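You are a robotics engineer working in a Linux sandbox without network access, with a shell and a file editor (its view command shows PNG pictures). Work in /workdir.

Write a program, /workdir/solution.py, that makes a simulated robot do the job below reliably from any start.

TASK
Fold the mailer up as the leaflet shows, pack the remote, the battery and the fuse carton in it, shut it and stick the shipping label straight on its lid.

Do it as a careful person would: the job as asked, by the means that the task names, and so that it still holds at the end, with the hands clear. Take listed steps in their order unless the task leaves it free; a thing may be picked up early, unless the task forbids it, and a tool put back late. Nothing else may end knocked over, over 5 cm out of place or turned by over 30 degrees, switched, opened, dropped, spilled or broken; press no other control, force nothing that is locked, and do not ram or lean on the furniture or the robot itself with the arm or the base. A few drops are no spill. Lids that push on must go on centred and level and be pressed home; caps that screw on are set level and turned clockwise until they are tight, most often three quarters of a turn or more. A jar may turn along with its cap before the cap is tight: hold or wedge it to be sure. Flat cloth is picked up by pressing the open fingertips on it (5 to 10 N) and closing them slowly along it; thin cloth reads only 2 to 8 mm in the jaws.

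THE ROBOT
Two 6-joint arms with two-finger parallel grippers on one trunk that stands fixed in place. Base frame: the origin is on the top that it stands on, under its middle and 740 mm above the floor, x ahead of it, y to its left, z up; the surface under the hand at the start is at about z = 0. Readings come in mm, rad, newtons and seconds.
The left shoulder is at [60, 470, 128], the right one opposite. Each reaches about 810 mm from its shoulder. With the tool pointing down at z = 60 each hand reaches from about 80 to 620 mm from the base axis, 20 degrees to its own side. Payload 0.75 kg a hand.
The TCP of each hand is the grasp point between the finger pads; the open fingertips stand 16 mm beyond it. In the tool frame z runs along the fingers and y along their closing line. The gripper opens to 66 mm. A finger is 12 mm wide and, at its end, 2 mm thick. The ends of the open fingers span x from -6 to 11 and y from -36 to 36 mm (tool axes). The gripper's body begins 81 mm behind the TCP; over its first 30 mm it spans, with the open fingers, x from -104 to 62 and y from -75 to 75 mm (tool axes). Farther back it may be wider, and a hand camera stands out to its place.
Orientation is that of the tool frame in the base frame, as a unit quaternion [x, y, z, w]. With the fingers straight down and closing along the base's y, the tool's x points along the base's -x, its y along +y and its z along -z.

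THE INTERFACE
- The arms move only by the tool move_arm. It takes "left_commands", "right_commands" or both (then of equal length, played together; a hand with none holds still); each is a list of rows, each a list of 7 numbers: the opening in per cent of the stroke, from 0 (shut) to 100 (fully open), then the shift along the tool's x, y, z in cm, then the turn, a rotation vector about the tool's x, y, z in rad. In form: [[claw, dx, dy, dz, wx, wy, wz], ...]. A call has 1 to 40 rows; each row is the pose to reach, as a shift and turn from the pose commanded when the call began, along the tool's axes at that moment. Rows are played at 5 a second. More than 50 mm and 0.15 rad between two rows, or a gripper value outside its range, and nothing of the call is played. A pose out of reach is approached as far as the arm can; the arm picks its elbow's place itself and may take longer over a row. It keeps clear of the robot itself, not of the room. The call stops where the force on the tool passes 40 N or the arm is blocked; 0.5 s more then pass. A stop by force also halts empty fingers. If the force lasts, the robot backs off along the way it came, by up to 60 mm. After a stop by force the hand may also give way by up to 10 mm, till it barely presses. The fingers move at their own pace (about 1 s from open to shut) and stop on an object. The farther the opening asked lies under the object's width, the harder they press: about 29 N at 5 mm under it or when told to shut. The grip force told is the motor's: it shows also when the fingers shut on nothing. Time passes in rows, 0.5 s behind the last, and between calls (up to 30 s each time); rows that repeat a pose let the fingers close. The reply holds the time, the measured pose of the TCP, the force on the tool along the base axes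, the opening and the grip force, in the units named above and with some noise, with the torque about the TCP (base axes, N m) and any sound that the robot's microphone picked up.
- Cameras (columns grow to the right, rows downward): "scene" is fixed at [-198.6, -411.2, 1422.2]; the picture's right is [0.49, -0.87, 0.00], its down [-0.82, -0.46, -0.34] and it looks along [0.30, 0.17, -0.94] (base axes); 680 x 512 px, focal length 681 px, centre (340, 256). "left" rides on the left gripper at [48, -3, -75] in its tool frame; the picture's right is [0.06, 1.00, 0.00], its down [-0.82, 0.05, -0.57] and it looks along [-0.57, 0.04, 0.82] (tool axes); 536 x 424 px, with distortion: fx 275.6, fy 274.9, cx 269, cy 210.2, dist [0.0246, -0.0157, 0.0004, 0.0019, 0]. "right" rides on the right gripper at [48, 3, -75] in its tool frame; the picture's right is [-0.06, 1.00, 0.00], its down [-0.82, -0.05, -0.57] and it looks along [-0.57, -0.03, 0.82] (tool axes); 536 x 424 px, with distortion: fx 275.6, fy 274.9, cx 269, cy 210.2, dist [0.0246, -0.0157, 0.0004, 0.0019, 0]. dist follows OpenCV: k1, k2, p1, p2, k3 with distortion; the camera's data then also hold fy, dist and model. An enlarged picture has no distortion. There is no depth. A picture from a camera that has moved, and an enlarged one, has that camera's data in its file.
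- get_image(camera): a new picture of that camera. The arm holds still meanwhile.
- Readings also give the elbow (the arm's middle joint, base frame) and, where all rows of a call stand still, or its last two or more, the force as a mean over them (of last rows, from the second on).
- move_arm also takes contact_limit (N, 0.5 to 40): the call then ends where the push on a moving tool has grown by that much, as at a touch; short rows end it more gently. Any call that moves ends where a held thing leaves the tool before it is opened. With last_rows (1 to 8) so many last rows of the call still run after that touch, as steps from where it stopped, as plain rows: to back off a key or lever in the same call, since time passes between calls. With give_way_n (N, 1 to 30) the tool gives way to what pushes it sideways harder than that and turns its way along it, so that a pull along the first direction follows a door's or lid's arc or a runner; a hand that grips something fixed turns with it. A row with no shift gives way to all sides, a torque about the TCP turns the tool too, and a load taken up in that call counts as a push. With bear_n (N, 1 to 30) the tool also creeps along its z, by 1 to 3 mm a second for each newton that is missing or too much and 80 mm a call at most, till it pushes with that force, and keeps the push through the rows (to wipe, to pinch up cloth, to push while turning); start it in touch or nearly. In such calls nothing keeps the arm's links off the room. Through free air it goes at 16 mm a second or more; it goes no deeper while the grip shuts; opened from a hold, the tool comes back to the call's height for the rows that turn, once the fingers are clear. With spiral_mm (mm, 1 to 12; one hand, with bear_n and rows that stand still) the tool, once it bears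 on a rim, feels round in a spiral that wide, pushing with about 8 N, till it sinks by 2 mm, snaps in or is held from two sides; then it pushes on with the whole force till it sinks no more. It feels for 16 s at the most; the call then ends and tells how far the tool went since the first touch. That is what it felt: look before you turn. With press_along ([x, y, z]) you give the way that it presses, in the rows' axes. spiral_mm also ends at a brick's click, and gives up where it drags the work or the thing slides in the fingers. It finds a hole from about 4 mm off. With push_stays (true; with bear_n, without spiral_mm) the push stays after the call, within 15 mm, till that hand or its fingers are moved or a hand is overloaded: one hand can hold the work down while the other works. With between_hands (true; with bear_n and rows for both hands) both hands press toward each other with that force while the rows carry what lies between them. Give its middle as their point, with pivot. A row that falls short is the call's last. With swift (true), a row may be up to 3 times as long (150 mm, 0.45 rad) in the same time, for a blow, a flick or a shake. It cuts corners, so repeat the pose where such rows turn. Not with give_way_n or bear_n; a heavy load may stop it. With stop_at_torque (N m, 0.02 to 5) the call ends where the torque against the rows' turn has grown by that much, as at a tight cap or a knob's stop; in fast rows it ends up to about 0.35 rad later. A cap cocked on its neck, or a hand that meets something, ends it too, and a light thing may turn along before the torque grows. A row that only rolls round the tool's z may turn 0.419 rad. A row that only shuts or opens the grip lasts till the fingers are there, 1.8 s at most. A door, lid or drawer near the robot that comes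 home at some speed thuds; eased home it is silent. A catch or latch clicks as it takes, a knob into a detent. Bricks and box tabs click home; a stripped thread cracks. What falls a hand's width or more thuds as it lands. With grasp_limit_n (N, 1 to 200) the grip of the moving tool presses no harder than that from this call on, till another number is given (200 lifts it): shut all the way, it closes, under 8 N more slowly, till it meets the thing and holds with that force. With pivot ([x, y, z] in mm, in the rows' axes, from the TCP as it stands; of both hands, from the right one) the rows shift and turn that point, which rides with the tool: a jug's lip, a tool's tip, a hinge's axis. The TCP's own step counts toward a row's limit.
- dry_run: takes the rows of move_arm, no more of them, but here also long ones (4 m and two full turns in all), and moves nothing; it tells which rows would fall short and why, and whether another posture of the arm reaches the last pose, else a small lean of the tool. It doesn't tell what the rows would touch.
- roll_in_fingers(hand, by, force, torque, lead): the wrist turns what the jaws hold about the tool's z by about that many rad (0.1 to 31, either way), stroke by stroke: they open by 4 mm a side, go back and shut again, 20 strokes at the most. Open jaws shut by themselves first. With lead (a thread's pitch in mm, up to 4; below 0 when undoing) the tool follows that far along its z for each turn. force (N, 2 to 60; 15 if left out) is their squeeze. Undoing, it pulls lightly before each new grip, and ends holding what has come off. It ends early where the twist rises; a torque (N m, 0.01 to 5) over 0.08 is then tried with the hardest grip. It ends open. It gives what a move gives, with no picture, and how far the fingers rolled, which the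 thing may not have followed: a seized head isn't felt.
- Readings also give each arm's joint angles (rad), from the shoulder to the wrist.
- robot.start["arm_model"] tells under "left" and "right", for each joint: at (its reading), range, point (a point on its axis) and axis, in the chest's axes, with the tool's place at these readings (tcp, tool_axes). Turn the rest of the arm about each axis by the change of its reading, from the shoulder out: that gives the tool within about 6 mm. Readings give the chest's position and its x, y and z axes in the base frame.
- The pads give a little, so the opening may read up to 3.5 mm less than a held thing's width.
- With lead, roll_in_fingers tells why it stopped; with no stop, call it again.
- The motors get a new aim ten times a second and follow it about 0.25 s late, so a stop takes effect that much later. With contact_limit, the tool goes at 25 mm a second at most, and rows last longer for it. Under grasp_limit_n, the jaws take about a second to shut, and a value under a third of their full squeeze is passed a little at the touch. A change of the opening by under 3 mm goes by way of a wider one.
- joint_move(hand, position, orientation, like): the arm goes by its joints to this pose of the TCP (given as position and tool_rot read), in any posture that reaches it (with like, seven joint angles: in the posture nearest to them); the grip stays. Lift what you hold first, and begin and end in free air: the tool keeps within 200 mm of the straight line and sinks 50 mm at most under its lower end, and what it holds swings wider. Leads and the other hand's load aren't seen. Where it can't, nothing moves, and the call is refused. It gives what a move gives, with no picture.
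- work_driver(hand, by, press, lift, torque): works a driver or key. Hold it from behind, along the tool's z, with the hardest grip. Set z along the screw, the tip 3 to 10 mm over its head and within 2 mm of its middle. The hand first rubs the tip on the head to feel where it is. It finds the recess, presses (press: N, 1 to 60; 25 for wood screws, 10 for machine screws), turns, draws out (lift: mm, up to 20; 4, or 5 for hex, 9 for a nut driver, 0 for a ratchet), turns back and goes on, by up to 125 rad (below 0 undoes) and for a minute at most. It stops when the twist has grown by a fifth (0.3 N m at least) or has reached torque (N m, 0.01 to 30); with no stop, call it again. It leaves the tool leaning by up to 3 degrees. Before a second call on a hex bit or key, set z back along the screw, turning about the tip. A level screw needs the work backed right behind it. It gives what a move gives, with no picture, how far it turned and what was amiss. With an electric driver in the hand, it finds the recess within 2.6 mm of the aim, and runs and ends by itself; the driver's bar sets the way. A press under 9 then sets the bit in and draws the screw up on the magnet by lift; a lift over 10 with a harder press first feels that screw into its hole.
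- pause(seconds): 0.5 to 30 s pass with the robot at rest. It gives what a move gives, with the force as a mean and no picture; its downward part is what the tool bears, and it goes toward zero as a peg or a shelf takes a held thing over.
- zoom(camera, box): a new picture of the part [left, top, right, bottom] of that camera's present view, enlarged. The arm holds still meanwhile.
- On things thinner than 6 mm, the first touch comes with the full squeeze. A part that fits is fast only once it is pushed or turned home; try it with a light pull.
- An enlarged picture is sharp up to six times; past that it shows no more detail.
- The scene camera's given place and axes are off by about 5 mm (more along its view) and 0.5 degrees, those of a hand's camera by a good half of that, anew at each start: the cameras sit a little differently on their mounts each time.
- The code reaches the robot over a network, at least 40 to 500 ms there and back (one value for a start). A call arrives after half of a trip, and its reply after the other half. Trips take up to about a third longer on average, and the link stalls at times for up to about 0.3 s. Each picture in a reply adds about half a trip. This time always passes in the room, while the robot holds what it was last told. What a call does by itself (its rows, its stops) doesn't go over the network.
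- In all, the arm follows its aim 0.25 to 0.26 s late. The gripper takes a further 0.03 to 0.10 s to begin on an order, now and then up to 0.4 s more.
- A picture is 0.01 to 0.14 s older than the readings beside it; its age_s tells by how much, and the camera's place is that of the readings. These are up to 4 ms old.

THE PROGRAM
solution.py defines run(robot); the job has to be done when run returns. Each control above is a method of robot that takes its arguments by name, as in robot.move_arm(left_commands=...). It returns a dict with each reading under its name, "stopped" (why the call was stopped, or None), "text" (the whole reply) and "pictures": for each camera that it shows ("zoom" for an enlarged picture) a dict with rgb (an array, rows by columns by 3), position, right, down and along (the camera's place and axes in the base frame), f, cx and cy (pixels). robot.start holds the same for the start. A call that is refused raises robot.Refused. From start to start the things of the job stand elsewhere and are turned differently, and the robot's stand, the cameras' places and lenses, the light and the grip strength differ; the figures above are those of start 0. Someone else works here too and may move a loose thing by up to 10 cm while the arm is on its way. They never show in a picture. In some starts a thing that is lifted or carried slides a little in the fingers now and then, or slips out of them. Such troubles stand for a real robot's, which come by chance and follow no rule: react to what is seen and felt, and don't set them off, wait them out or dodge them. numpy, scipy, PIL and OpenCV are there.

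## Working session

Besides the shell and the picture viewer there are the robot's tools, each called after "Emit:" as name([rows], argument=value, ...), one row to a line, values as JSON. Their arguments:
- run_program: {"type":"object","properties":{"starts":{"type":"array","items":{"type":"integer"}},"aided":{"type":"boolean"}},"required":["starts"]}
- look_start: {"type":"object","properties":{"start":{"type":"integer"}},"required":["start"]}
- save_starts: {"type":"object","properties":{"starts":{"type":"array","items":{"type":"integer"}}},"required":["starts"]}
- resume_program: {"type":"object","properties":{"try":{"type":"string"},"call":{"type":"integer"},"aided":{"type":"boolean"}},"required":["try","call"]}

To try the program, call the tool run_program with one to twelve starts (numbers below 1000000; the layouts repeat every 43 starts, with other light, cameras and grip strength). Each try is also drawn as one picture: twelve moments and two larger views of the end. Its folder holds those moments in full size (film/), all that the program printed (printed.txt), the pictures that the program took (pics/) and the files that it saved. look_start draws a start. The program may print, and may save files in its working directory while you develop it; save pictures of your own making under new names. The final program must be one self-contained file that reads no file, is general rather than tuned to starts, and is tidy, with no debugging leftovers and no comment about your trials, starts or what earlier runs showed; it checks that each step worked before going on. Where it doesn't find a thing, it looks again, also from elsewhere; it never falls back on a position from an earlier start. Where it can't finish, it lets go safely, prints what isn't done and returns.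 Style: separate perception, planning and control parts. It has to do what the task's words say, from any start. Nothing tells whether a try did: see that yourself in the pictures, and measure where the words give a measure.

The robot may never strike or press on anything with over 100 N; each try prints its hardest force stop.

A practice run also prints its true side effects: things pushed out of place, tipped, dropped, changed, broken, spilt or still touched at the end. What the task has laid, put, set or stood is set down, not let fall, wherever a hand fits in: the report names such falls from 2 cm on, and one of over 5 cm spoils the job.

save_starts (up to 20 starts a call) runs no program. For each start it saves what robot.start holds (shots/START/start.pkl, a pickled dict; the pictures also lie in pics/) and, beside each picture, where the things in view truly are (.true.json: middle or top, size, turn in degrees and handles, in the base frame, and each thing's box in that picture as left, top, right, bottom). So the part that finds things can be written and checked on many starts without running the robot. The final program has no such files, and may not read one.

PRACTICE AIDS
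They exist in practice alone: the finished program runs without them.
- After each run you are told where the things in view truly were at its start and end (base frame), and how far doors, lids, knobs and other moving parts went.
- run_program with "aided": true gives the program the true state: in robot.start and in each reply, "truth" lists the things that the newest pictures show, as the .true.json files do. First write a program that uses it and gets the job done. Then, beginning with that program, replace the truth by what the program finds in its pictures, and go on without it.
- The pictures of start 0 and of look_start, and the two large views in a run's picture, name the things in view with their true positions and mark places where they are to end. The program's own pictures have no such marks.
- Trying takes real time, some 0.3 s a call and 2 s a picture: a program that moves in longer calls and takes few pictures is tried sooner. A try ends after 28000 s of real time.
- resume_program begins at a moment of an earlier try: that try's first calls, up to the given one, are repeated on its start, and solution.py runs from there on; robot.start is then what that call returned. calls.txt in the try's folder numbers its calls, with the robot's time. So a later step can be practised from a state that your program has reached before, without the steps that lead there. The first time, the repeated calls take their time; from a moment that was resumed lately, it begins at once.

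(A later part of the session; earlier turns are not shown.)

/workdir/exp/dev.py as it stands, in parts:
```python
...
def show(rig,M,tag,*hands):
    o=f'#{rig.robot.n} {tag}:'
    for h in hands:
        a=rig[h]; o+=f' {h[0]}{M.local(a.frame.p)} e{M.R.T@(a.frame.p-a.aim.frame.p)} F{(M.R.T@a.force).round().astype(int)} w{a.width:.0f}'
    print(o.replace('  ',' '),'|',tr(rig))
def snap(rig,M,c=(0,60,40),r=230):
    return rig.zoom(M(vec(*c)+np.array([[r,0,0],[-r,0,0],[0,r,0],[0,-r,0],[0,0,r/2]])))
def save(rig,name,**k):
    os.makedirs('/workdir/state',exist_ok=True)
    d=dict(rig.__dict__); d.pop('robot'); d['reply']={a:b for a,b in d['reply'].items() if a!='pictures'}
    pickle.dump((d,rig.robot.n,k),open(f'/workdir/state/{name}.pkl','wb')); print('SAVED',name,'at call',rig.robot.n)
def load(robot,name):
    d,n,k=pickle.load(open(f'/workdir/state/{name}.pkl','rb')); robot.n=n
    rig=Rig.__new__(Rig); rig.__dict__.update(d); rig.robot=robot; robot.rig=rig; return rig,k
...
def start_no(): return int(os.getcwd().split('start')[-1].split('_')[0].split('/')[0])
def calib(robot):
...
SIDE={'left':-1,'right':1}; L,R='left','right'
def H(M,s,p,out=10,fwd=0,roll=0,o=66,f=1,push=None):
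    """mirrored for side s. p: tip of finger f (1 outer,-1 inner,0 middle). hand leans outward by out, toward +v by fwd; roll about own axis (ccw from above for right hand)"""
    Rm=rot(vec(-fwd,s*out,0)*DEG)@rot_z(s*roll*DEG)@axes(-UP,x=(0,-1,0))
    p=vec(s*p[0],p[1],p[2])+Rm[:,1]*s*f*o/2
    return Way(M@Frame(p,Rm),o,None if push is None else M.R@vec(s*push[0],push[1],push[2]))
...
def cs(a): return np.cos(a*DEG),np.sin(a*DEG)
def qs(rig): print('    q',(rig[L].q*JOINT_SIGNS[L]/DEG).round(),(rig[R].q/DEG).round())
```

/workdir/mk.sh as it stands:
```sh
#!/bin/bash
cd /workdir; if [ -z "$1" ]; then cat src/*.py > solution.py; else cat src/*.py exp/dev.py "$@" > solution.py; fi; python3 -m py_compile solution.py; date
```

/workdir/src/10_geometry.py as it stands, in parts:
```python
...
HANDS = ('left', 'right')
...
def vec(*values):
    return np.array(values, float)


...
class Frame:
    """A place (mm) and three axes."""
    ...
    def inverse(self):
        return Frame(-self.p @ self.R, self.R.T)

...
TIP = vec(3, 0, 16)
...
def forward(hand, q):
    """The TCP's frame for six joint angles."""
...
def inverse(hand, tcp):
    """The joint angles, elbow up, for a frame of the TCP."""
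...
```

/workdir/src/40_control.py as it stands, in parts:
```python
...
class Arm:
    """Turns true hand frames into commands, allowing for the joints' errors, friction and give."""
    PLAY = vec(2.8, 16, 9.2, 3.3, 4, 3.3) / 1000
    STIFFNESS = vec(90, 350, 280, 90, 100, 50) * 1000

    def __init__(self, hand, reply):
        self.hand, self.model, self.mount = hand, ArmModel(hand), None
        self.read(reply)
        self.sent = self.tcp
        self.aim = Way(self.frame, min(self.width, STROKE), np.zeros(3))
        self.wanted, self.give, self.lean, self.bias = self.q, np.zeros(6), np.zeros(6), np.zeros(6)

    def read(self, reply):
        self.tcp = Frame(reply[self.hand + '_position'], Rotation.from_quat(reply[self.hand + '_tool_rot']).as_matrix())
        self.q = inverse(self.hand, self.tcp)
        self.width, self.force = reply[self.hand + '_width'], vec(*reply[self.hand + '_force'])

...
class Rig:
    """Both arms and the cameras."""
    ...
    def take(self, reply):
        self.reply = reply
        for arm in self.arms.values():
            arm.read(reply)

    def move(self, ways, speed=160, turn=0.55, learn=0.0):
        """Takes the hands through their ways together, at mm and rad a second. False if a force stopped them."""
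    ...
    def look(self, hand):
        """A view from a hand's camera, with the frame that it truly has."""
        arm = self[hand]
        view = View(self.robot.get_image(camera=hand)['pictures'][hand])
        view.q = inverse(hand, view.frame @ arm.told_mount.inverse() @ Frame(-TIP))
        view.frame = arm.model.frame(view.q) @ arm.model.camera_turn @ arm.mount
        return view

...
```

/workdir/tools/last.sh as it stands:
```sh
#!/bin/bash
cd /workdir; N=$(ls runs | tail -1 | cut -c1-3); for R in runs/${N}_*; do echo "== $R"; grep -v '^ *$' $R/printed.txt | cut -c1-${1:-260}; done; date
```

Emit:
run_program(starts=[22,65,108], aided=true)

```text
start 22: the program ran to its end; ended at 49 s after 33 calls; force stops 1, the hardest at 43 N; side effects: none; picture: runs/011_start22/film.png
truly, at the start (base frame, mm): mailer middle [288.0, 51.0, 2.0], turned -89.0 degrees; remote middle [536.0, 276.0, 8.0], turned 75.0 degrees; mailer inside top [292.0, 51.0, 3.0], turned -89.0 degrees; battery middle [314.0, 396.0, 8.0], turned -126.0 degrees; fuse carton middle [160.0, 280.0, 8.0], turned -49.0 degrees; shipping label middle [275.0, -359.0, 75.0], turned -71.0 degrees; mailer right back ear middle [384.0, -69.0, 2.0], turned to 0.0 degrees (shut 90.0, open 0.0); mailer right outer wall middle [291.0, -83.0, 2.0], turned to -0.0 degrees (shut 90.0, open 0.0); mailer right wall top middle [292.0, -122.0, 2.0], turned to 0.0 degrees (shut 90.0, open 0.0); mailer back wall middle [383.0, 53.0, 2.0], turned to -0.0 degrees (shut 90.0, open 0.0); mailer right inner wall middle [293.0, -160.0, 2.0], turned to 0.0 degrees (shut 90.0, open 0.0); mailer right lid wing middle [478.0, -59.0, 2.0], turned to 0.0 degrees (shut 90.0, open 0.0);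 mailer right front ear middle [198.0, -72.0, 2.0], turned to -0.0 degrees (shut 90.0, open 0.0); mailer lid middle [476.0, 55.0, 2.0], turned to -0.0 degrees (shut 90.0, open 0.0); mailer front wall middle [194.0, 49.0, 2.0], turned to 0.0 degrees (shut 90.0, open 0.0); mailer left inner wall middle [284.0, 262.0, 2.0], turned to 0.0 degrees (shut 90.0, open 0.0)
truly, at the end (base frame, mm): mailer middle [289.0, 44.0, 2.0], turned -88.0 degrees; remote middle [536.0, 276.0, 8.0], turned 75.0 degrees; mailer inside top [293.0, 44.0, 3.0], turned -88.0 degrees; battery middle [314.0, 396.0, 8.0], turned -126.0 degrees; fuse carton middle [160.0, 280.0, 8.0], turned -49.0 degrees; shipping label middle [275.0, -359.0, 75.0], turned -71.0 degrees; mailer right front ear middle [201.0, -81.0, 3.0], turned to 4.2 degrees (shut 90.0, open 0.0); mailer left front ear middle [191.0, 161.0, 4.0], turned to 4.9 degrees (shut 90.0, open 0.0); mailer left wall top middle [282.0, 217.0, 2.0], turned to -0.0 degrees (shut 90.0, open 0.0); mailer right outer wall middle [295.0, -90.0, 2.0], turned to 0.0 degrees (shut 90.0, open 0.0); mailer right wall top middle [296.0, -128.0, 2.0], turned to -0.0 degrees (shut 90.0, open 0.0); mailer left outer wall middle [283.0, 178.0, 2.0], turned to -0.0 degrees (shut 90.0, open 0.0); mailer left inner wall middle [280.0, 255.0, 2.0], turned to -0.0 degrees (shut 90.0, open 0.0); mailer right inner wall middle [298.0, -167.0, 2.0], turned to -0.0 degrees (shut 90.0, open 0.0); mailer front wall middle [195.0, 40.0, 2.0], turned to -0.0 degrees (shut 90.0, open 0.0); mailer left back ear middle [377.0, 169.0, 2.0], turned to 0.0 degrees (shut 90.0, open 0.0)
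truly, parts that move: mailer right back ear turns from 90 (shut) to 0 (open) degrees: 0 at the start, 0 to 0 on the way, 0 at the end; mailer right outer wall turns from 90 (shut) to 0 (open) degrees: -0 at the start, -0 to -0 on the way, 0 at the end; mailer right wall top turns from 90 (shut) to 0 (open) degrees: 0 at the start, 0 to 0 on the way, -0 at the end; mailer back wall turns from 90 (shut) to 0 (open) degrees: -0 at the start, -0 to -0 on the way, -0 at the end; mailer right inner wall turns from 90 (shut) to 0 (open) degrees: 0 at the start, 0 to 0 on the way, -0 at the end; mailer right lid wing turns from 90 (shut) to 0 (open) degrees: 0 at the start, 0 to 0 on the way, 0 at the end; mailer right front ear turns from 90 (shut) to 0 (open) degrees: -0 at the start, -0.1 to 5.1 on the way, 4.2 at the end; mailer lid turns from 90 (shut) to 0 (open) degrees: -0 at the start, -0 to -0 on the way, -0 at the end
27.  26.  37.] [ 67.  14. 113.  26.  27.  50.]
#30 back: l[-151.1 -91.6  38.7] e[-1.1 -1.6 -1.3] F[ 5 3 -2] w0 r[150.7 -90.8 35.1] e[ 0.7 -0.8 -4.9] F[-5 3 -2] w0 | M[289, 44, 2] -88 t0 lfe=5 rfe=4
#31 170: l[-57.1 -91.8 10. ] e[-1. -1.8 -1.5] F[-4 -2 2] w0 r[ 58.1 -92.3  7.3] e[ 2. -2.3 -4.1] F[ 5 -2 2] w0 | M[289, 44, 2] -88 t0 lfe=5 rfe=4
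    q [ 64.   7. 130.  31.  23.  35.] [ 68.  19. 111.  27.  24.  49.]
#32 back: l[-151.6 -93.2  40.2] e[-1.6 -3.2 0.2] F[ 5 3 -2] w0 r[150.2 -90.7 35.2] e[ 0.2 -0.7 -4.8] F[-5 2 -2] w0 | M[289, 44, 2] -88 t0 lfe=5 rfe=4
SAVED ears22 at call 33
real 128 s

start 65: the program ran to its end; ended at 56 s after 33 calls; force stops 0; side effects: none; picture: runs/011_start65/film.png
truly, at the start (base frame, mm): mailer middle [288.0, 51.0, 2.0], turned -89.0 degrees; remote middle [536.0, 276.0, 8.0], turned 75.0 degrees; mailer inside top [292.0, 51.0, 3.0], turned -89.0 degrees; battery middle [314.0, 396.0, 8.0], turned -126.0 degrees; fuse carton middle [160.0, 280.0, 8.0], turned -49.0 degrees; shipping label middle [275.0, -359.0, 75.0], turned -71.0 degrees; mailer right back ear middle [384.0, -69.0, 2.0], turned to 0.0 degrees (shut 90.0, open 0.0); mailer right outer wall middle [291.0, -83.0, 2.0], turned to -0.0 degrees (shut 90.0, open 0.0); mailer back wall middle [383.0, 53.0, 2.0], turned to -0.0 degrees (shut 90.0, open 0.0); mailer right wall top middle [292.0, -122.0, 2.0], turned to 0.0 degrees (shut 90.0, open 0.0); mailer right lid wing middle [478.0, -59.0, 2.0], turned to 0.0 degrees (shut 90.0, open 0.0); mailer right inner wall middle [293.0, -160.0, 2.0], turned to 0.0 degrees (shut 90.0, open 0.0); mailer lid middle [476.0, 55.0, 2.0], turned to -0.0 degrees (shut 90.0, open 0.0); mailer right front ear middle [198.0, -72.0, 2.0], turned to -0.0 degrees (shut 90.0, open 0.0); mailer front wall middle [194.0, 49.0, 2.0], turned to 0.0 degrees (shut 90.0, open 0.0); mailer left back ear middle [379.0, 174.0, 2.0], turned to 0.0 degrees (shut 90.0, open 0.0)
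truly, at the end (base frame, mm): mailer middle [294.0, 52.0, 2.0], turned -89.0 degrees; remote middle [536.0, 276.0, 8.0], turned 75.0 degrees; mailer inside top [298.0, 52.0, 3.0], turned -89.0 degrees; battery middle [314.0, 396.0, 8.0], turned -126.0 degrees; fuse carton middle [160.0, 280.0, 8.0], turned -49.0 degrees; shipping label middle [275.0, -359.0, 75.0], turned -71.0 degrees; mailer left front ear middle [198.0, 147.0, 28.0], turned to 84.0 degrees (shut 90.0, open 0.0); mailer right front ear middle [203.0, -48.0, 28.0], turned to 83.7 degrees (shut 90.0, open 0.0); mailer left wall top middle [290.0, 224.0, 2.0], turned to 0.0 degrees (shut 90.0, open 0.0); mailer left outer wall middle [291.0, 186.0, 2.0], turned to -0.0 degrees (shut 90.0, open 0.0); mailer right wall top middle [299.0, -121.0, 2.0], turned to 0.0 degrees (shut 90.0, open 0.0); mailer right outer wall middle [298.0, -82.0, 2.0], turned to -0.0 degrees (shut 90.0, open 0.0); mailer left inner wall middle [289.0, 263.0, 2.0], turned to 0.0 degrees (shut 90.0, open 0.0); mailer right inner wall middle [300.0, -159.0, 2.0], turned to 0.0 degrees (shut 90.0, open 0.0); mailer front wall middle [200.0, 49.0, 2.0], turned to 0.0 degrees (shut 90.0, open 0.0); mailer left back ear middle [384.0, 175.0, 2.0], turned to 0.1 degrees (shut 90.0, open 0.0)
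truly, parts that move: mailer right back ear turns from 90 (shut) to 0 (open) degrees: 0 at the start, 0 to 0.6 on the way, 0.6 at the end; mailer right outer wall turns from 90 (shut) to 0 (open) degrees: -0 at the start, -0 to 0.4 on the way, -0 at the end; mailer back wall turns from 90 (shut) to 0 (open) degrees: -0 at the start, -0 to -0 on the way, -0 at the end; mailer right wall top turns from 90 (shut) to 0 (open) degrees: 0 at the start, 0 to 0 on the way, 0 at the end; mailer right lid wing turns from 90 (shut) to 0 (open) degrees: 0 at the start, 0 to 0 on the way, 0 at the end; mailer right inner wall turns from 90 (shut) to 0 (open) degrees: 0 at the start, 0 to 0 on the way, 0 at the end; mailer lid turns from 90 (shut) to 0 (open) degrees: -0 at the start, -0 to -0 on the way, -0 at the end; mailer right front ear turns from 90 (shut) to 0 (open) degrees: -0 at the start, -0.1 to 163.2 on the way, 83.7 at the end
 25.  27.  39.] [ 68.  14. 113.  24.  27.  51.]
#30 back: l[-147.6 -88.8  39. ] e[ 2.4 1.2 -1. ] F[ 5 4 -2] w0 r[148.3 -90.7 41.4] e[-1.7 -0.7 1.4] F[-5 3 -2] w0 | M[293, 53, 2] -89 t0 lfe=65 rfe=62
#31 170: l[-56.5 -87.4 12.9] e[-0.3 2.6 1.5] F[-4 -3 2] w0 r[ 55.3 -88.5 13.7] e[-0.8 1.5 2.3] F[ 6 -2 2] w0 | M[294, 52, 2] -89 t0 lfe=164 rfe=163
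    q [ 63.   7. 129.  28.  23.  37.] [ 69.  18. 110.  26.  24.  50.]
#32 back: l[-147.  -88.7  40.9] e[3. 1.3 0.9] F[ 5 3 -2] w0 r[149.3 -88.9 40.4] e[-0.7 1.1 0.4] F[-6 3 -2] w0 | M[294, 52, 2] -89 t0 lfe=84 rfe=84
SAVED ears65 at call 33
real 158 s

start 108: the program ran to its end; ended at 48 s after 33 calls; force stops 0; side effects: none; picture: runs/011_start108/film.png
truly, at the start (base frame, mm): mailer middle [288.0, 51.0, 2.0], turned -89.0 degrees; remote middle [536.0, 276.0, 8.0], turned 75.0 degrees; mailer inside top [292.0, 51.0, 3.0], turned -89.0 degrees; battery middle [314.0, 396.0, 8.0], turned -126.0 degrees; fuse carton middle [160.0, 280.0, 8.0], turned -49.0 degrees; mailer right back ear middle [384.0, -69.0, 2.0], turned to 0.0 degrees (shut 90.0, open 0.0); mailer right outer wall middle [291.0, -83.0, 2.0], turned to -0.0 degrees (shut 90.0, open 0.0); mailer right wall top middle [292.0, -122.0, 2.0], turned to 0.0 degrees (shut 90.0, open 0.0); mailer back wall middle [383.0, 53.0, 2.0], turned to -0.0 degrees (shut 90.0, open 0.0); mailer right inner wall middle [293.0, -160.0, 2.0], turned to 0.0 degrees (shut 90.0, open 0.0); mailer right lid wing middle [478.0, -59.0, 2.0], turned to 0.0 degrees (shut 90.0, open 0.0); mailer right front ear middle [198.0, -72.0, 2.0], turned to -0.0 degrees (shut 90.0, open 0.0); mailer lid middle [476.0, 55.0, 2.0], turned to -0.0 degrees (shut 90.0, open 0.0); mailer front wall middle [194.0, 49.0, 2.0], turned to 0.0 degrees (shut 90.0, open 0.0); mailer left inner wall middle [284.0, 262.0, 2.0], turned to 0.0 degrees (shut 90.0, open 0.0); mailer left wall top middle [285.0, 224.0, 2.0], turned to 0.0 degrees (shut 90.0, open 0.0)
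truly, at the end (base frame, mm): mailer middle [287.0, 50.0, 2.0], turned -89.0 degrees; remote middle [536.0, 276.0, 8.0], turned 75.0 degrees; mailer inside top [291.0, 50.0, 3.0], turned -89.0 degrees; battery middle [314.0, 396.0, 8.0], turned -126.0 degrees; fuse carton middle [160.0, 280.0, 8.0], turned -49.0 degrees; shipping label middle [275.0, -359.0, 75.0], turned -71.0 degrees; mailer right front ear middle [196.0, -73.0, 2.0], turned to -0.0 degrees (shut 90.0, open 0.0); mailer left front ear middle [191.0, 170.0, 2.0], turned to 1.1 degrees (shut 90.0, open 0.0); mailer left wall top middle [284.0, 223.0, 2.0], turned to 0.4 degrees (shut 90.0, open 0.0); mailer left outer wall middle [284.0, 184.0, 2.0], turned to -0.0 degrees (shut 90.0, open 0.0); mailer right wall top middle [290.0, -122.0, 2.0], turned to 0.1 degrees (shut 90.0, open 0.0); mailer right outer wall middle [290.0, -84.0, 2.0], turned to 0.0 degrees (shut 90.0, open 0.0); mailer left inner wall middle [283.0, 261.0, 2.0], turned to 0.4 degrees (shut 90.0, open 0.0); mailer right inner wall middle [291.0, -161.0, 2.0], turned to 0.1 degrees (shut 90.0, open 0.0); mailer front wall middle [193.0, 49.0, 2.0], turned to 0.0 degrees (shut 90.0, open 0.0); mailer left back ear middle [378.0, 174.0, 2.0], turned to 0.4 degrees (shut 90.0, open 0.0)
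truly, parts that move: mailer right back ear turns from 90 (shut) to 0 (open) degrees: 0 at the start, 0 to 0 on the way, 0 at the end; mailer right outer wall turns from 90 (shut) to 0 (open) degrees: -0 at the start, -0.1 to -0 on the way, 0 at the end; mailer right wall top turns from 90 (shut) to 0 (open) degrees: 0 at the start, 0 to 0.1 on the way, 0.1 at the end; mailer back wall turns from 90 (shut) to 0 (open) degrees: -0 at the start, -0 to -0 on the way, -0 at the end; mailer right inner wall turns from 90 (shut) to 0 (open) degrees: 0 at the start, 0 to 0.1 on the way, 0.1 at the end; mailer right lid wing turns from 90 (shut) to 0 (open) degrees: 0 at the start, 0 to 0 on the way, 0 at the end; mailer right front ear turns from 90 (shut) to 0 (open) degrees: -0 at the start, -6.7 to -0 on the way, -0 at the end; mailer lid turns from 90 (shut) to 0 (open) degrees: -0 at the start, -0 to -0 on the way, -0 at the end

    q [ 62.   2. 131.  25.  26.  39.] [ 68.  14. 112.  23.  27.  53.]
#30 back: l[-149.4 -89.  41. ] e[0.6 1. 1. ] F[ 4 3 -2] w0 r[149.7 -90.3 39.1] e[-0.3 -0.3 -0.9] F[-5 2 -1] w0 | M[287, 50, 2] -89 t0 lfe=1
#31 170: l[-56.7 -88.6 11.3] e[-0.6 1.4 -0.1] F[-5 -3 1] w0 r[ 56.2 -89.4 12.1] e[0.1 0.6 0.7] F[ 6 -1 1] w0 | M[287, 50, 2] -89 t0 lfe=1
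    q [ 64.   7. 130.  29.  22.  36.] [ 69.  19. 110.  24.  24.  52.]
#32 back: l[-149.6 -89.2  39.8] e[ 0.4 0.8 -0.2] F[ 4 2 -2] w0 r[148.7 -90.4 39.4] e[-1.3 -0.4 -0.6] F[-6 2 -2] w0 | M[287, 50, 2] -89 t0 lfe=1
SAVED ears108 at call 33
real 120 s
```

```bash
cd /workdir; tools/last.sh 220
```

```text
== runs/011_start108
10 0.5811887699727741 [286.3  46.5   0. ] -89.60643565336208
SAVED cal108 at call 16
#18 down: l[-123.9 -90.9  4.5] e[-0.4 -0.9 -0.2] F[1 0 7] w66 r[123.3 -89.7  5.1] e[-0.2 0.3 0.4] F[0 2 8] w66 | M[288, 51, 2] -89 t0
#19 edge: l[-118.1 -89.6  3.7] e[-11.  0.4 -1. ] F[-26 -6 19] w66 r[115.6 -88.8  4.5] e[ 8.5 1.2 -0.3] F[21 -5 10] w66 | M[289, 52, 2] -89 t0
#20 lift10: l[-116.9 -89.1  6. ] e[-10.3  0.9 -7.5] F[-13 -1 -6] w66 r[116.1 -88.6  7. ] e[ 9.4 1.4 -6.5] F[15 -2 -4] w66 | M[290, 51, 9] -89 t1 fw=-1 lfe=-7 rfe=-7
#21 lift30: l[-116.2 -88.9  17.7] e[-14.3  1.1 -10.6] F[-19  0 -6] w66 r[116.3 -88.2 14.2] e[ 14.4  1.8 -14.1] F[19 -1 -6] w66 | M[290, 51, 17] -89 t3 fw=-2 lfe=-8 rfe=-3
#22 lift50: l[-116.6 -86.6  25.7] e[-24.3  3.4 -14.7] F[-36 -3 -3] w66 r[115.9 -83.9 25.1] e[ 23.6  6.1 -15.3] F[37 -3 -2] w66 | M[293, 52, 24] -89 t4 fw=-3 lfe=-5 rfe=-2
#23 off: l[-130.7 -89.6  21.4] e[-0.6 0.4 -0.5] F[ 5 3 -2] w66 r[130.6 -89.9 20.4] e[ 0.5 0.1 -1.5] F[-6 2 -2] w66 | M[288, 52, 2] -89 t0 lfe=1
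#24 90: l[-67.1 -90.  53.8] e[-0.5 -0. -1.7] F[-4 -3 -1] w66 r[ 66.5 -90.7 55.8] e[-0.1 -0.7 0.4] F[ 7 -2 -1] w66 | M[288, 52, 2] -89 t0 lfe=1
#25 back: l[-104.7 -89.2  20.6] e[ 0.  0.8 -0.3] F[1 1 3] w66 r[105.9 -89.9 17.7] e[ 1.1 0.1 -3.3] F[-4 1 1] w66 | M[288, 52, 2] -89 t0 lfe=1
#26 90: l[-68.3 -89.7 53.9] e[-1.7 0.3 -1.5] F[-7 -2 -1] w66 r[ 68.1 -90.6 55.1] e[ 1.6 -0.6 -0.3] F[ 6 -2 0] w66 | M[288, 52, 2] -89 t0 lfe=1
#28 back: l[-104.4 -89.2  20.6] e[ 0.3 0.8 -0.3] F[2 1 3] w66 r[105.1 -91.4 17.5] e[ 0.3 -1.4 -3.4] F[-3 1 1] w66 | M[288, 52, 2] -89 t0 lfe=1
#29 130: l[-72. -89.3 33.1] e[-0.4 0.7 -1. ] F[-4 -2 1] w0 r[ 72.1 -89.7 34. ] e[ 0.5 0.3 -0. ] F[ 6 -3 0] w0 | M[287, 50, 2] -89 t0 lfe=1
    q [ 62.   2. 131.  25.  26.  39.] [ 68.  14. 112.  23.  27.  53.]
#30 back: l[-149.4 -89.  41. ] e[0.6 1. 1. ] F[ 4 3 -2] w0 r[149.7 -90.3 39.1] e[-0.3 -0.3 -0.9] F[-5 2 -1] w0 | M[287, 50, 2] -89 t0 lfe=1
#31 170: l[-56.7 -88.6 11.3] e[-0.6 1.4 -0.1] F[-5 -3 1] w0 r[ 56.2 -89.4 12.1] e[0.1 0.6 0.7] F[ 6 -1 1] w0 | M[287, 50, 2] -89 t0 lfe=1
    q [ 64.   7. 130.  29.  22.  36.] [ 69.  19. 110.  24.  24.  52.]
#32 back: l[-149.6 -89.2  39.8] e[ 0.4 0.8 -0.2] F[ 4 2 -2] w0 r[148.7 -90.4 39.4] e[-1.3 -0.4 -0.6] F[-6 2 -2] w0 | M[287, 50, 2] -89 t0 lfe=1
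SAVED ears108 at call 33
real 120 s
== runs/011_start22
10 0.6756925338041834 [287.2  44.    0. ] -89.59011702354395
SAVED cal22 at call 16
#18 down: l[-122.2 -90.5  5. ] e[ 1.3 -0.5 0.2] F[0 0 8] w66 r[123.8 -89.  6.3] e[0.3 1. 1.6] F[ 3 2 12] w66 | M[288, 51, 2] -89 t0
#19 edge: l[-115.7 -88.9  4.6] e[-2.6 1.1 -0.1] F[-11 -3  7] w66 r[116.5 -88.  5.9] e[3.4 2. 1.2] F[16 -4 8] w66 | M[289, 49, 2] -89 t0
#20 lift10: l[-115.6 -88.7  12. ] e[-3.  1.3 -2.5] F[-4 1 -5] w66 r[116.3 -87.7  9.1] e[ 3.7 2.3 -5.4] F[ 5 -1 -5] w66 | M[290, 49, 3] -89 t0 lfe=6 rfe=2
#21 lift30: l[-110.  -88.4  30.4] e[-2.9 1.6 -0.9] F[-1 -1 -4] w66 r[108.4 -88.9 29.9] e[ 1.3 1.1 -1.4] F[-1 1 -4] w66 | M[290, 51, 2] -89 t0 lfe=6 rfe=4
#22 lift50: l[-97. -88.5 45.2] e[-0.8 1.5 0.2] F[-5 -2 -1] w66 r[ 96.2 -89.3 44.8] e[ 0.  0.7 -0.2] F[ 7 -2 -1] w66 | M[290, 51, 2] -89 t0 lfe=6 rfe=4
#23 off: l[-130.9 -90.4  21.7] e[-0.8 -0.4 -0.3] F[ 4 3 -1] w66 r[130.7 -88.4 20. ] e[ 0.6 1.6 -2. ] F[-6 3 -2] w66 | M[290, 51, 2] -89 t0 lfe=6 rfe=4
   >> 24 ['stopped in row 7 (right hand): the force on the tool passed its limit at 43 N (the readings are from after the stop); the commanded pose is now the measured one']
#24 90: l[-112.5 -89.9  28.6] e[0. 0. 0.] F[3 2 2] w66 r[113.2 -83.6 31.6] e[0. 0. 0.] F[-3 0 1] w66 | M[291, 48, 2] -88 t0 lfe=7 rfe=5
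#25 back: l[-106.  -91.3  18.9] e[-1.2 -1.3 -2. ] F[2 0 3] w66 r[105.4 -90.8 18.6] e[ 0.7 -0.8 -2.3] F[-2 0 2] w66 | M[291, 48, 2] -88 t0 lfe=3
#26 90: l[-69.8 -89.8 53.3] e[-3.2 0.2 -2.2] F[-6 -1 0] w66 r[ 70.8 -93.8 50.3] e[ 4.2 -3.8 -5.2] F[ 5 -2 0] w66 | M[290, 48, 2] -88 t0 lfe=5 rfe=4
#28 back: l[-107.  -88.9  20.4] e[-2.3 1.1 -0.5] F[1 0 3] w66 r[104.8 -93.3 17.5] e[ 0. -3.3 -3.4] F[-1 -1 16] w65 | M[290, 47, 2] -88 t0 lfe=4
#29 130: l[-75.8 -91.5 30.8] e[-4.2 -1.5 -3.3] F[-5 -3 1] w0 r[ 73.2 -91.  29.3] e[ 1.7 -1. -4.8] F[ 5 -2 0] w0 | M[289, 44, 2] -88 t0 lfe=5 rfe=4
    q [ 62.   1. 132.  27.  26.  37.] [ 67.  14. 113.  26.  27.  50.]
#30 back: l[-151.1 -91.6  38.7] e[-1.1 -1.6 -1.3] F[ 5 3 -2] w0 r[150.7 -90.8 35.1] e[ 0.7 -0.8 -4.9] F[-5 3 -2] w0 | M[289, 44, 2] -88 t0 lfe=5 rfe=4
#31 170: l[-57.1 -91.8 10. ] e[-1. -1.8 -1.5] F[-4 -2 2] w0 r[ 58.1 -92.3  7.3] e[ 2. -2.3 -4.1] F[ 5 -2 2] w0 | M[289, 44, 2] -88 t0 lfe=5 rfe=4
    q [ 64.   7. 130.  31.  23.  35.] [ 68.  19. 111.  27.  24.  49.]
#32 back: l[-151.6 -93.2  40.2] e[-1.6 -3.2 0.2] F[ 5 3 -2] w0 r[150.2 -90.7 35.2] e[ 0.2 -0.7 -4.8] F[-5 2 -2] w0 | M[289, 44, 2] -88 t0 lfe=5 rfe=4
SAVED ears22 at call 33
real 128 s
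== runs/011_start65
10 0.6125292648925785 [285.6  44.4   0. ] -89.64976551729423
SAVED cal65 at call 16
#18 down: l[-123.8 -90.9  4.7] e[-0.3 -0.9 -0. ] F[-2 -1 9] w66 r[123.2 -90.8  5.3] e[-0.3 -0.8 0.6] F[ 1 0 10] w66 | M[288, 51, 2] -89 t0
#19 edge: l[-117.8 -89.1  3.8] e[-7.7 0.9 -0.9] F[-21 -7 15] w66 r[114.9 -89.5  4.6] e[ 4.8 0.5 -0.2] F[17 -3 7] w66 | M[289, 52, 2] -89 t0
#20 lift10: l[-118.  -89.2  8.8] e[-8.4 0.8 -5.2] F[-10 -1 -5] w66 r[114.4 -88.2  8.6] e[ 4.7 1.8 -5.4] F[10 -1 -4] w66 | M[290, 52, 2] -89 t0 lfe=5 rfe=4
#21 lift30: l[-113.2 -87.8  25.4] e[-8.7 2.2 -4.3] F[-11 -2 -1] w66 r[112.4 -87.  22.7] e[ 7.9 3. -7. ] F[14 -1 -2] w66 | M[291, 51, 2] -89 t0 lfe=23 rfe=19
#22 lift50: l[-103.8 -87.3  40.4] e[-9.5 2.7 -2.3] F[-19 -4  9] w66 r[104.7 -86.6 37.5] e[10.5 3.4 -5.2] F[21 -4 8] w66 | M[291, 51, 2] -89 t0 lfe=42 rfe=37
#23 off: l[-130.1 -89.4  23.6] e[0. 0.6 1.6] F[ 5 3 -1] w66 r[129.4 -88.7 22.2] e[-0.7 1.3 0.2] F[-6 2 -2] w66 | M[291, 52, 2] -89 t0 lfe=16 rfe=13
#24 90: l[-68. -87.9 53.4] e[-1.4 2.1 -2. ] F[-7 -3 -1] w66 r[ 69.7 -88.6 57.2] e[3.1 1.4 1.8] F[ 7 -2 -1] w66 | M[292, 52, 4] -90 t1 lfe=90 rfe=82
#25 back: l[-102.9 -87.2  22.4] e[1.8 2.8 1.5] F[1 0 3] w66 r[103.2 -90.1 20.6] e[-1.5 -0.1 -0.3] F[-2 1 3] w66 | M[291, 52, 2] -90 t0 lfe=44 rfe=39
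#26 90: l[-70.2 -90.5 55.2] e[-3.6 -0.5 -0.2] F[-7 -2 -2] w66 r[ 66.8 -88.7 54.3] e[ 0.2 1.3 -1.1] F[ 7 -2 -1] w66 | M[291, 54, 5] -89 t2 lfe=89 rfe=83
#28 back: l[-104.1 -89.3  22.8] e[0.6 0.7 1.9] F[0 0 2] w66 r[103.5 -88.  17.1] e[-1.2 2. -3.8] F[-3 1 0] w66 | M[291, 54, 2] -89 t0 lfe=54 rfe=50
#29 130: l[-70.8 -87.9 33.9] e[ 0.8 2.1 -0.2] F[-7 -3 0] w0 r[ 72.2 -87.3 34.3] e[0.6 2.7 0.3] F[ 6 -2 2] w0 | M[293, 53, 2] -89 t0 lfe=130 rfe=124
    q [ 62.   2. 131.  25.  27.  39.] [ 68.  14. 113.  24.  27.  51.]
#30 back: l[-147.6 -88.8  39. ] e[ 2.4 1.2 -1. ] F[ 5 4 -2] w0 r[148.3 -90.7 41.4] e[-1.7 -0.7 1.4] F[-5 3 -2] w0 | M[293, 53, 2] -89 t0 lfe=65 rfe=62
#31 170: l[-56.5 -87.4 12.9] e[-0.3 2.6 1.5] F[-4 -3 2] w0 r[ 55.3 -88.5 13.7] e[-0.8 1.5 2.3] F[ 6 -2 2] w0 | M[294, 52, 2] -89 t0 lfe=164 rfe=163
    q [ 63.   7. 129.  28.  23.  37.] [ 69.  18. 110.  26.  24.  50.]
#32 back: l[-147.  -88.7  40.9] e[3. 1.3 0.9] F[ 5 3 -2] w0 r[149.3 -88.9 40.4] e[-0.7 1.1 0.4] F[-6 3 -2] w0 | M[294, 52, 2] -89 t0 lfe=84 rfe=84
SAVED ears65 at call 33
real 158 s
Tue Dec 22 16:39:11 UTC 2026
```

```bash
cd /workdir; python3 - <<'E'
import pickle
exec(open('src/10_geometry.py').read())
f=lambda x,k=0:' '.join(f'%6.{k}f'%v for v in x)
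for s,ns in ((108,(20,21,22)),(65,(20,21,22))):
  for n,r,c in pickle.load(open(f'runs/011_start{s}/log.pkl','rb')):
    if n not in ns: continue
    for h in HANDS:
      cmd,wanted,lean,bias,push,moved=c[h]
      T=Frame(r[h+'_position'],Rotation.from_quat(r[h+'_tool_rot']).as_matrix()); q=inverse(h,T)
      tip=TIP+vec(0,33 if h=='left' else -33,0)
      J=np.array([forward(h,q+d)(tip)-forward(h,q)(tip) for d in np.eye(6)*1e-4])/1e-1
      print(s,n,h[0],'e',f((cmd-q+bias)*1000),' lean',f(lean),' tau',f(-J@r[h+'_force'],1),r[h+'_force'],r[h+'_width'])
E
```

```text
108 20 l e    -10    -25    -21    -18     -8      2  lean     -1     -1     -1      1      1     -1  tau   -1.7   -3.3   -6.4   -0.7   -2.6    0.0 [-0.8, 13.4, -5.6] 65.8
108 20 r e      8    -22    -21     13    -10      4  lean      1     -1     -1     -1      1      1  tau    1.6   -3.3   -6.7    0.8   -3.2    0.0 [-1.4, -15.5, -3.6] 66.0
108 21 l e    -14    -28    -27    -21    -13     -3  lean     -1     -1     -1      1      1     -1  tau   -2.6   -3.7   -8.4   -1.2   -3.7   -0.0 [-0.5, 19.1, -5.7] 65.9
108 21 r e     13    -35    -28     12    -14      9  lean      1     -1     -1     -1      1      1  tau    2.3   -4.2   -8.1    1.2   -3.7    0.1 [-0.5, -18.6, -5.5] 66.1
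108 22 l e    -28     -8    -42    -28    -27    -12  lean     -1      0     -1      1      1     -1  tau   -4.2   -4.6  -14.4   -1.9   -7.4    0.0 [-3.6, 36.1, -3.4] 65.9
108 22 r e     21      1    -37     33    -36      3  lean      1      1     -1     -1      1      1  tau    4.2   -4.5  -13.8    2.1   -7.8    0.1 [-2.8, -37.5, -1.9] 66.1
65 20 l e    -12    -20    -18     -9     -8     -3  lean     -1     -1     -1      1      1     -1  tau   -1.2   -2.6   -4.8   -0.5   -1.9    0.0 [-0.7, 9.7, -4.9] 66.2
65 20 r e      5    -27    -11     12     -4     -4  lean      1     -1     -1     -1      1      1  tau    0.9   -2.7   -4.7    0.5   -2.0    0.0 [-1.1, -9.7, -3.9] 66.1
65 21 l e    -16    -16    -21     -5     -6    -10  lean     -1     -1     -1      1      1     -1  tau   -1.2   -1.6   -4.7   -0.5   -2.3    0.0 [-1.6, 11.3, -1.4] 66.2
65 21 r e      9    -25    -20     14     -3     -1  lean      1     -1     -1     -1      1      1  tau    1.5   -2.0   -5.3    0.8   -2.8    0.0 [-1.0, -13.7, -1.5] 66.1
65 22 l e    -15     12    -18    -11    -17     -1  lean     -1      0     -1      1      1     -1  tau   -1.6    1.2   -5.0   -0.8   -4.1    0.1 [-3.7, 18.6, 9.1] 66.3
65 22 r e     12     17    -28     13     -6     -2  lean      1      1     -1     -1      1      1  tau    1.6    1.6   -5.4    0.8   -4.5   -0.0 [-3.4, -21.4, 8.5] 66.2
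```

```bash
cd /workdir; sed -i 's/STIFFNESS = vec(90, 350, 280, 90, 100, 50)/STIFFNESS = vec(170, 550, 400, 65, 250, 50)/' src/40_control.py
cat >> exp/dev.py <<'E'
def quick(robot):
    try: old,k=load(robot,f'cal{start_no()}')
    except FileNotFoundError: return calib(robot)
    robot.n=0; rig=Rig(robot); robot.rig=rig; rig.scene=old.scene
    for h in HANDS:
        for a in('model','mount','told_mount','bias'): setattr(rig[h],a,getattr(old[h],a))
        rig[h].aim.frame=rig[h].frame
    return rig,k['M']
def wait(rig,t):
    while t>0: rig.take(rig.robot.pause(seconds=min(t,30))); t-=30
def hold(rig,M,h,u,v,out=25,fwd=0,f=20):
    s=SIDE[h]; P=lambda z,push=None:H(M,s,(s*u,v,z),out,fwd,o=0,push=push)
    rig.move({h:P(15)},learn=.4); rig.move({h:[P(3),P(2,(0,0,-f))]},speed=50)
def arc(M,s,u0,v,a,r,off,t=10,o=66,f=1,push=0,z0=1.5,**k):
    c,n=cs(a); return H(M,s,(u0+r*c+off*n,v,z0+r*n-off*c),t,o=o,f=f,push=(-push*c,0,-push*n) if push else None,**k)
def lift(rig,M,h,u0,v,r,top=45,F=10):
    s=SIDE[h]
    rig.move({h:H(M,s,(u0+r+8,v,10))},learn=.4)
    rig.move({h:[H(M,s,(u0+r+6,v,0),push=(0,0,-2)),H(M,s,(u0+r-1,v,0),push=(0,0,-2)),H(M,s,(u0+r-1,v,0),push=(-F,0,-2))]+[arc(M,s,u0,v,a,r-1,1.3,push=F) for a in np.linspace(0,top,6)[1:]]},speed=40)
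E
cat > exp/e8.py <<'E'
def main(robot):
    rig,M=quick(robot); var=(start_no()-22)//43
    sh=lambda t:show(rig,M,t,R)
    mv=lambda w,**k:rig.move({R:w},**k)
    if var<2:
        v=(-90,90)[var]
        mv(H(M,1,(160,v,80))); hold(rig,M,L,-50,v); rig.look(R)
        lift(rig,M,R,95,v,54); sh('lift')
        mv([H(M,1,(160,v,45)),H(M,1,(160,v,8),22)]); sh('off')
        A=lambda a,r=40:arc(M,1,95,v,a,r,1.5,22)
        mv([H(M,1,(141,v,3),22)]+[A(a) for a in (30,50,70,90)],speed=80); sh('90')
    if var==0:
        for t in (0,10,30,60):
            mv([A(50),A(90)]); wait(rig,t); sh(f'held {t}'); mv([A(50),A(20)]); sh('back')
        for t in (10,30): wait(rig,t); sh(f'free {t}')
        B=lambda a:arc(M,1,95,v,a,42,-3,-5,o=0)
        mv([H(M,1,(140,v,70),0,o=0),H(M,1,(80,v,70),0,o=0),B(110)]+[B(a) for a in (90,60,30,10)]); sh('open')
        mv([B(a) for a in (40,70,100)]); sh('back')
        mv([B(a) for a in (70,40,10)]); wait(rig,20); mv([B(a) for a in (40,70,100)]); sh('back after 20')
    if var==1:
        mv([A(110),A(130),A(150)]); sh(150); mv([A(110),A(80),H(M,1,(135,v,60),0)]); sh('free')
        def G(a,o,fwd):
            c,n=cs(a); return H(M,1,(95,59+42*c-35*n,1.5+42*n+35*c),0,fwd,o=o,f=0)
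        for top in (45,88):
            if top==45: a0=0
            else: a0=[t['now'] for t in robot.truth if t['name']=='mailer back wall'][0]
            mv([G(a0,50,-a0/3),G(a0,0,-a0/3),G(a0,0,-a0/3)]); sh('grip')
            if top==45: rig.move({L:H(M,-1,(50,90,20),25,o=0)}); hold(rig,M,L,-50,10,fwd=-20)
            for a in np.linspace(a0,top,3)[1:]: mv([G(b,0,-b/3) for b in (a-(top-a0)/4,a)],speed=50); sh(f'wall {a}')
            snap(rig,M)
            mv([G(top,50,-top/3)]*3); sh('released'); wait(rig,2); sh('+2s'); snap(rig,M)
    if var==2:
        mv(H(M,1,(200,0,80))); hold(rig,M,L,-70,0); rig.look(R)
        lift(rig,M,R,176.2,0,68.6,40); sh('lift')
        mv([H(M,1,(255,0,45)),H(M,1,(255,0,8),22)]); sh('off'); qs(rig)
        mv([H(M,1,(234,0,3),22),H(M,1,(228,0,30),22)],speed=60); sh('under')
        for p in ((210,65),(180,98),(140,118),(100,122),(70,110),(53,78)):
            mv(H(M,1,(p[0],0,p[1]),25,o=0),speed=80); sh(p)
        snap(rig,M)
        for p in ((50,74,66),(52,58,66),(58,40,60),(70,30,40),(80,25,22),(90,25,0),(90,25,0)):
            mv(H(M,1,(p[0]+max(p[2],10)/2,0,p[1]),0,o=p[2],f=0),speed=50); sh(p)
        snap(rig,M)
        mv([H(M,1,(95,0,25),0,o=50,f=0)]*2+[H(M,1,(95,0,140),0,o=50,f=0)]); sh('free')
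    snap(rig,M); save(rig,f'e8_{start_no()}',M=M)
E
./mk.sh exp/e8.py
```

```text
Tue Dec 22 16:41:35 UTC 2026
```

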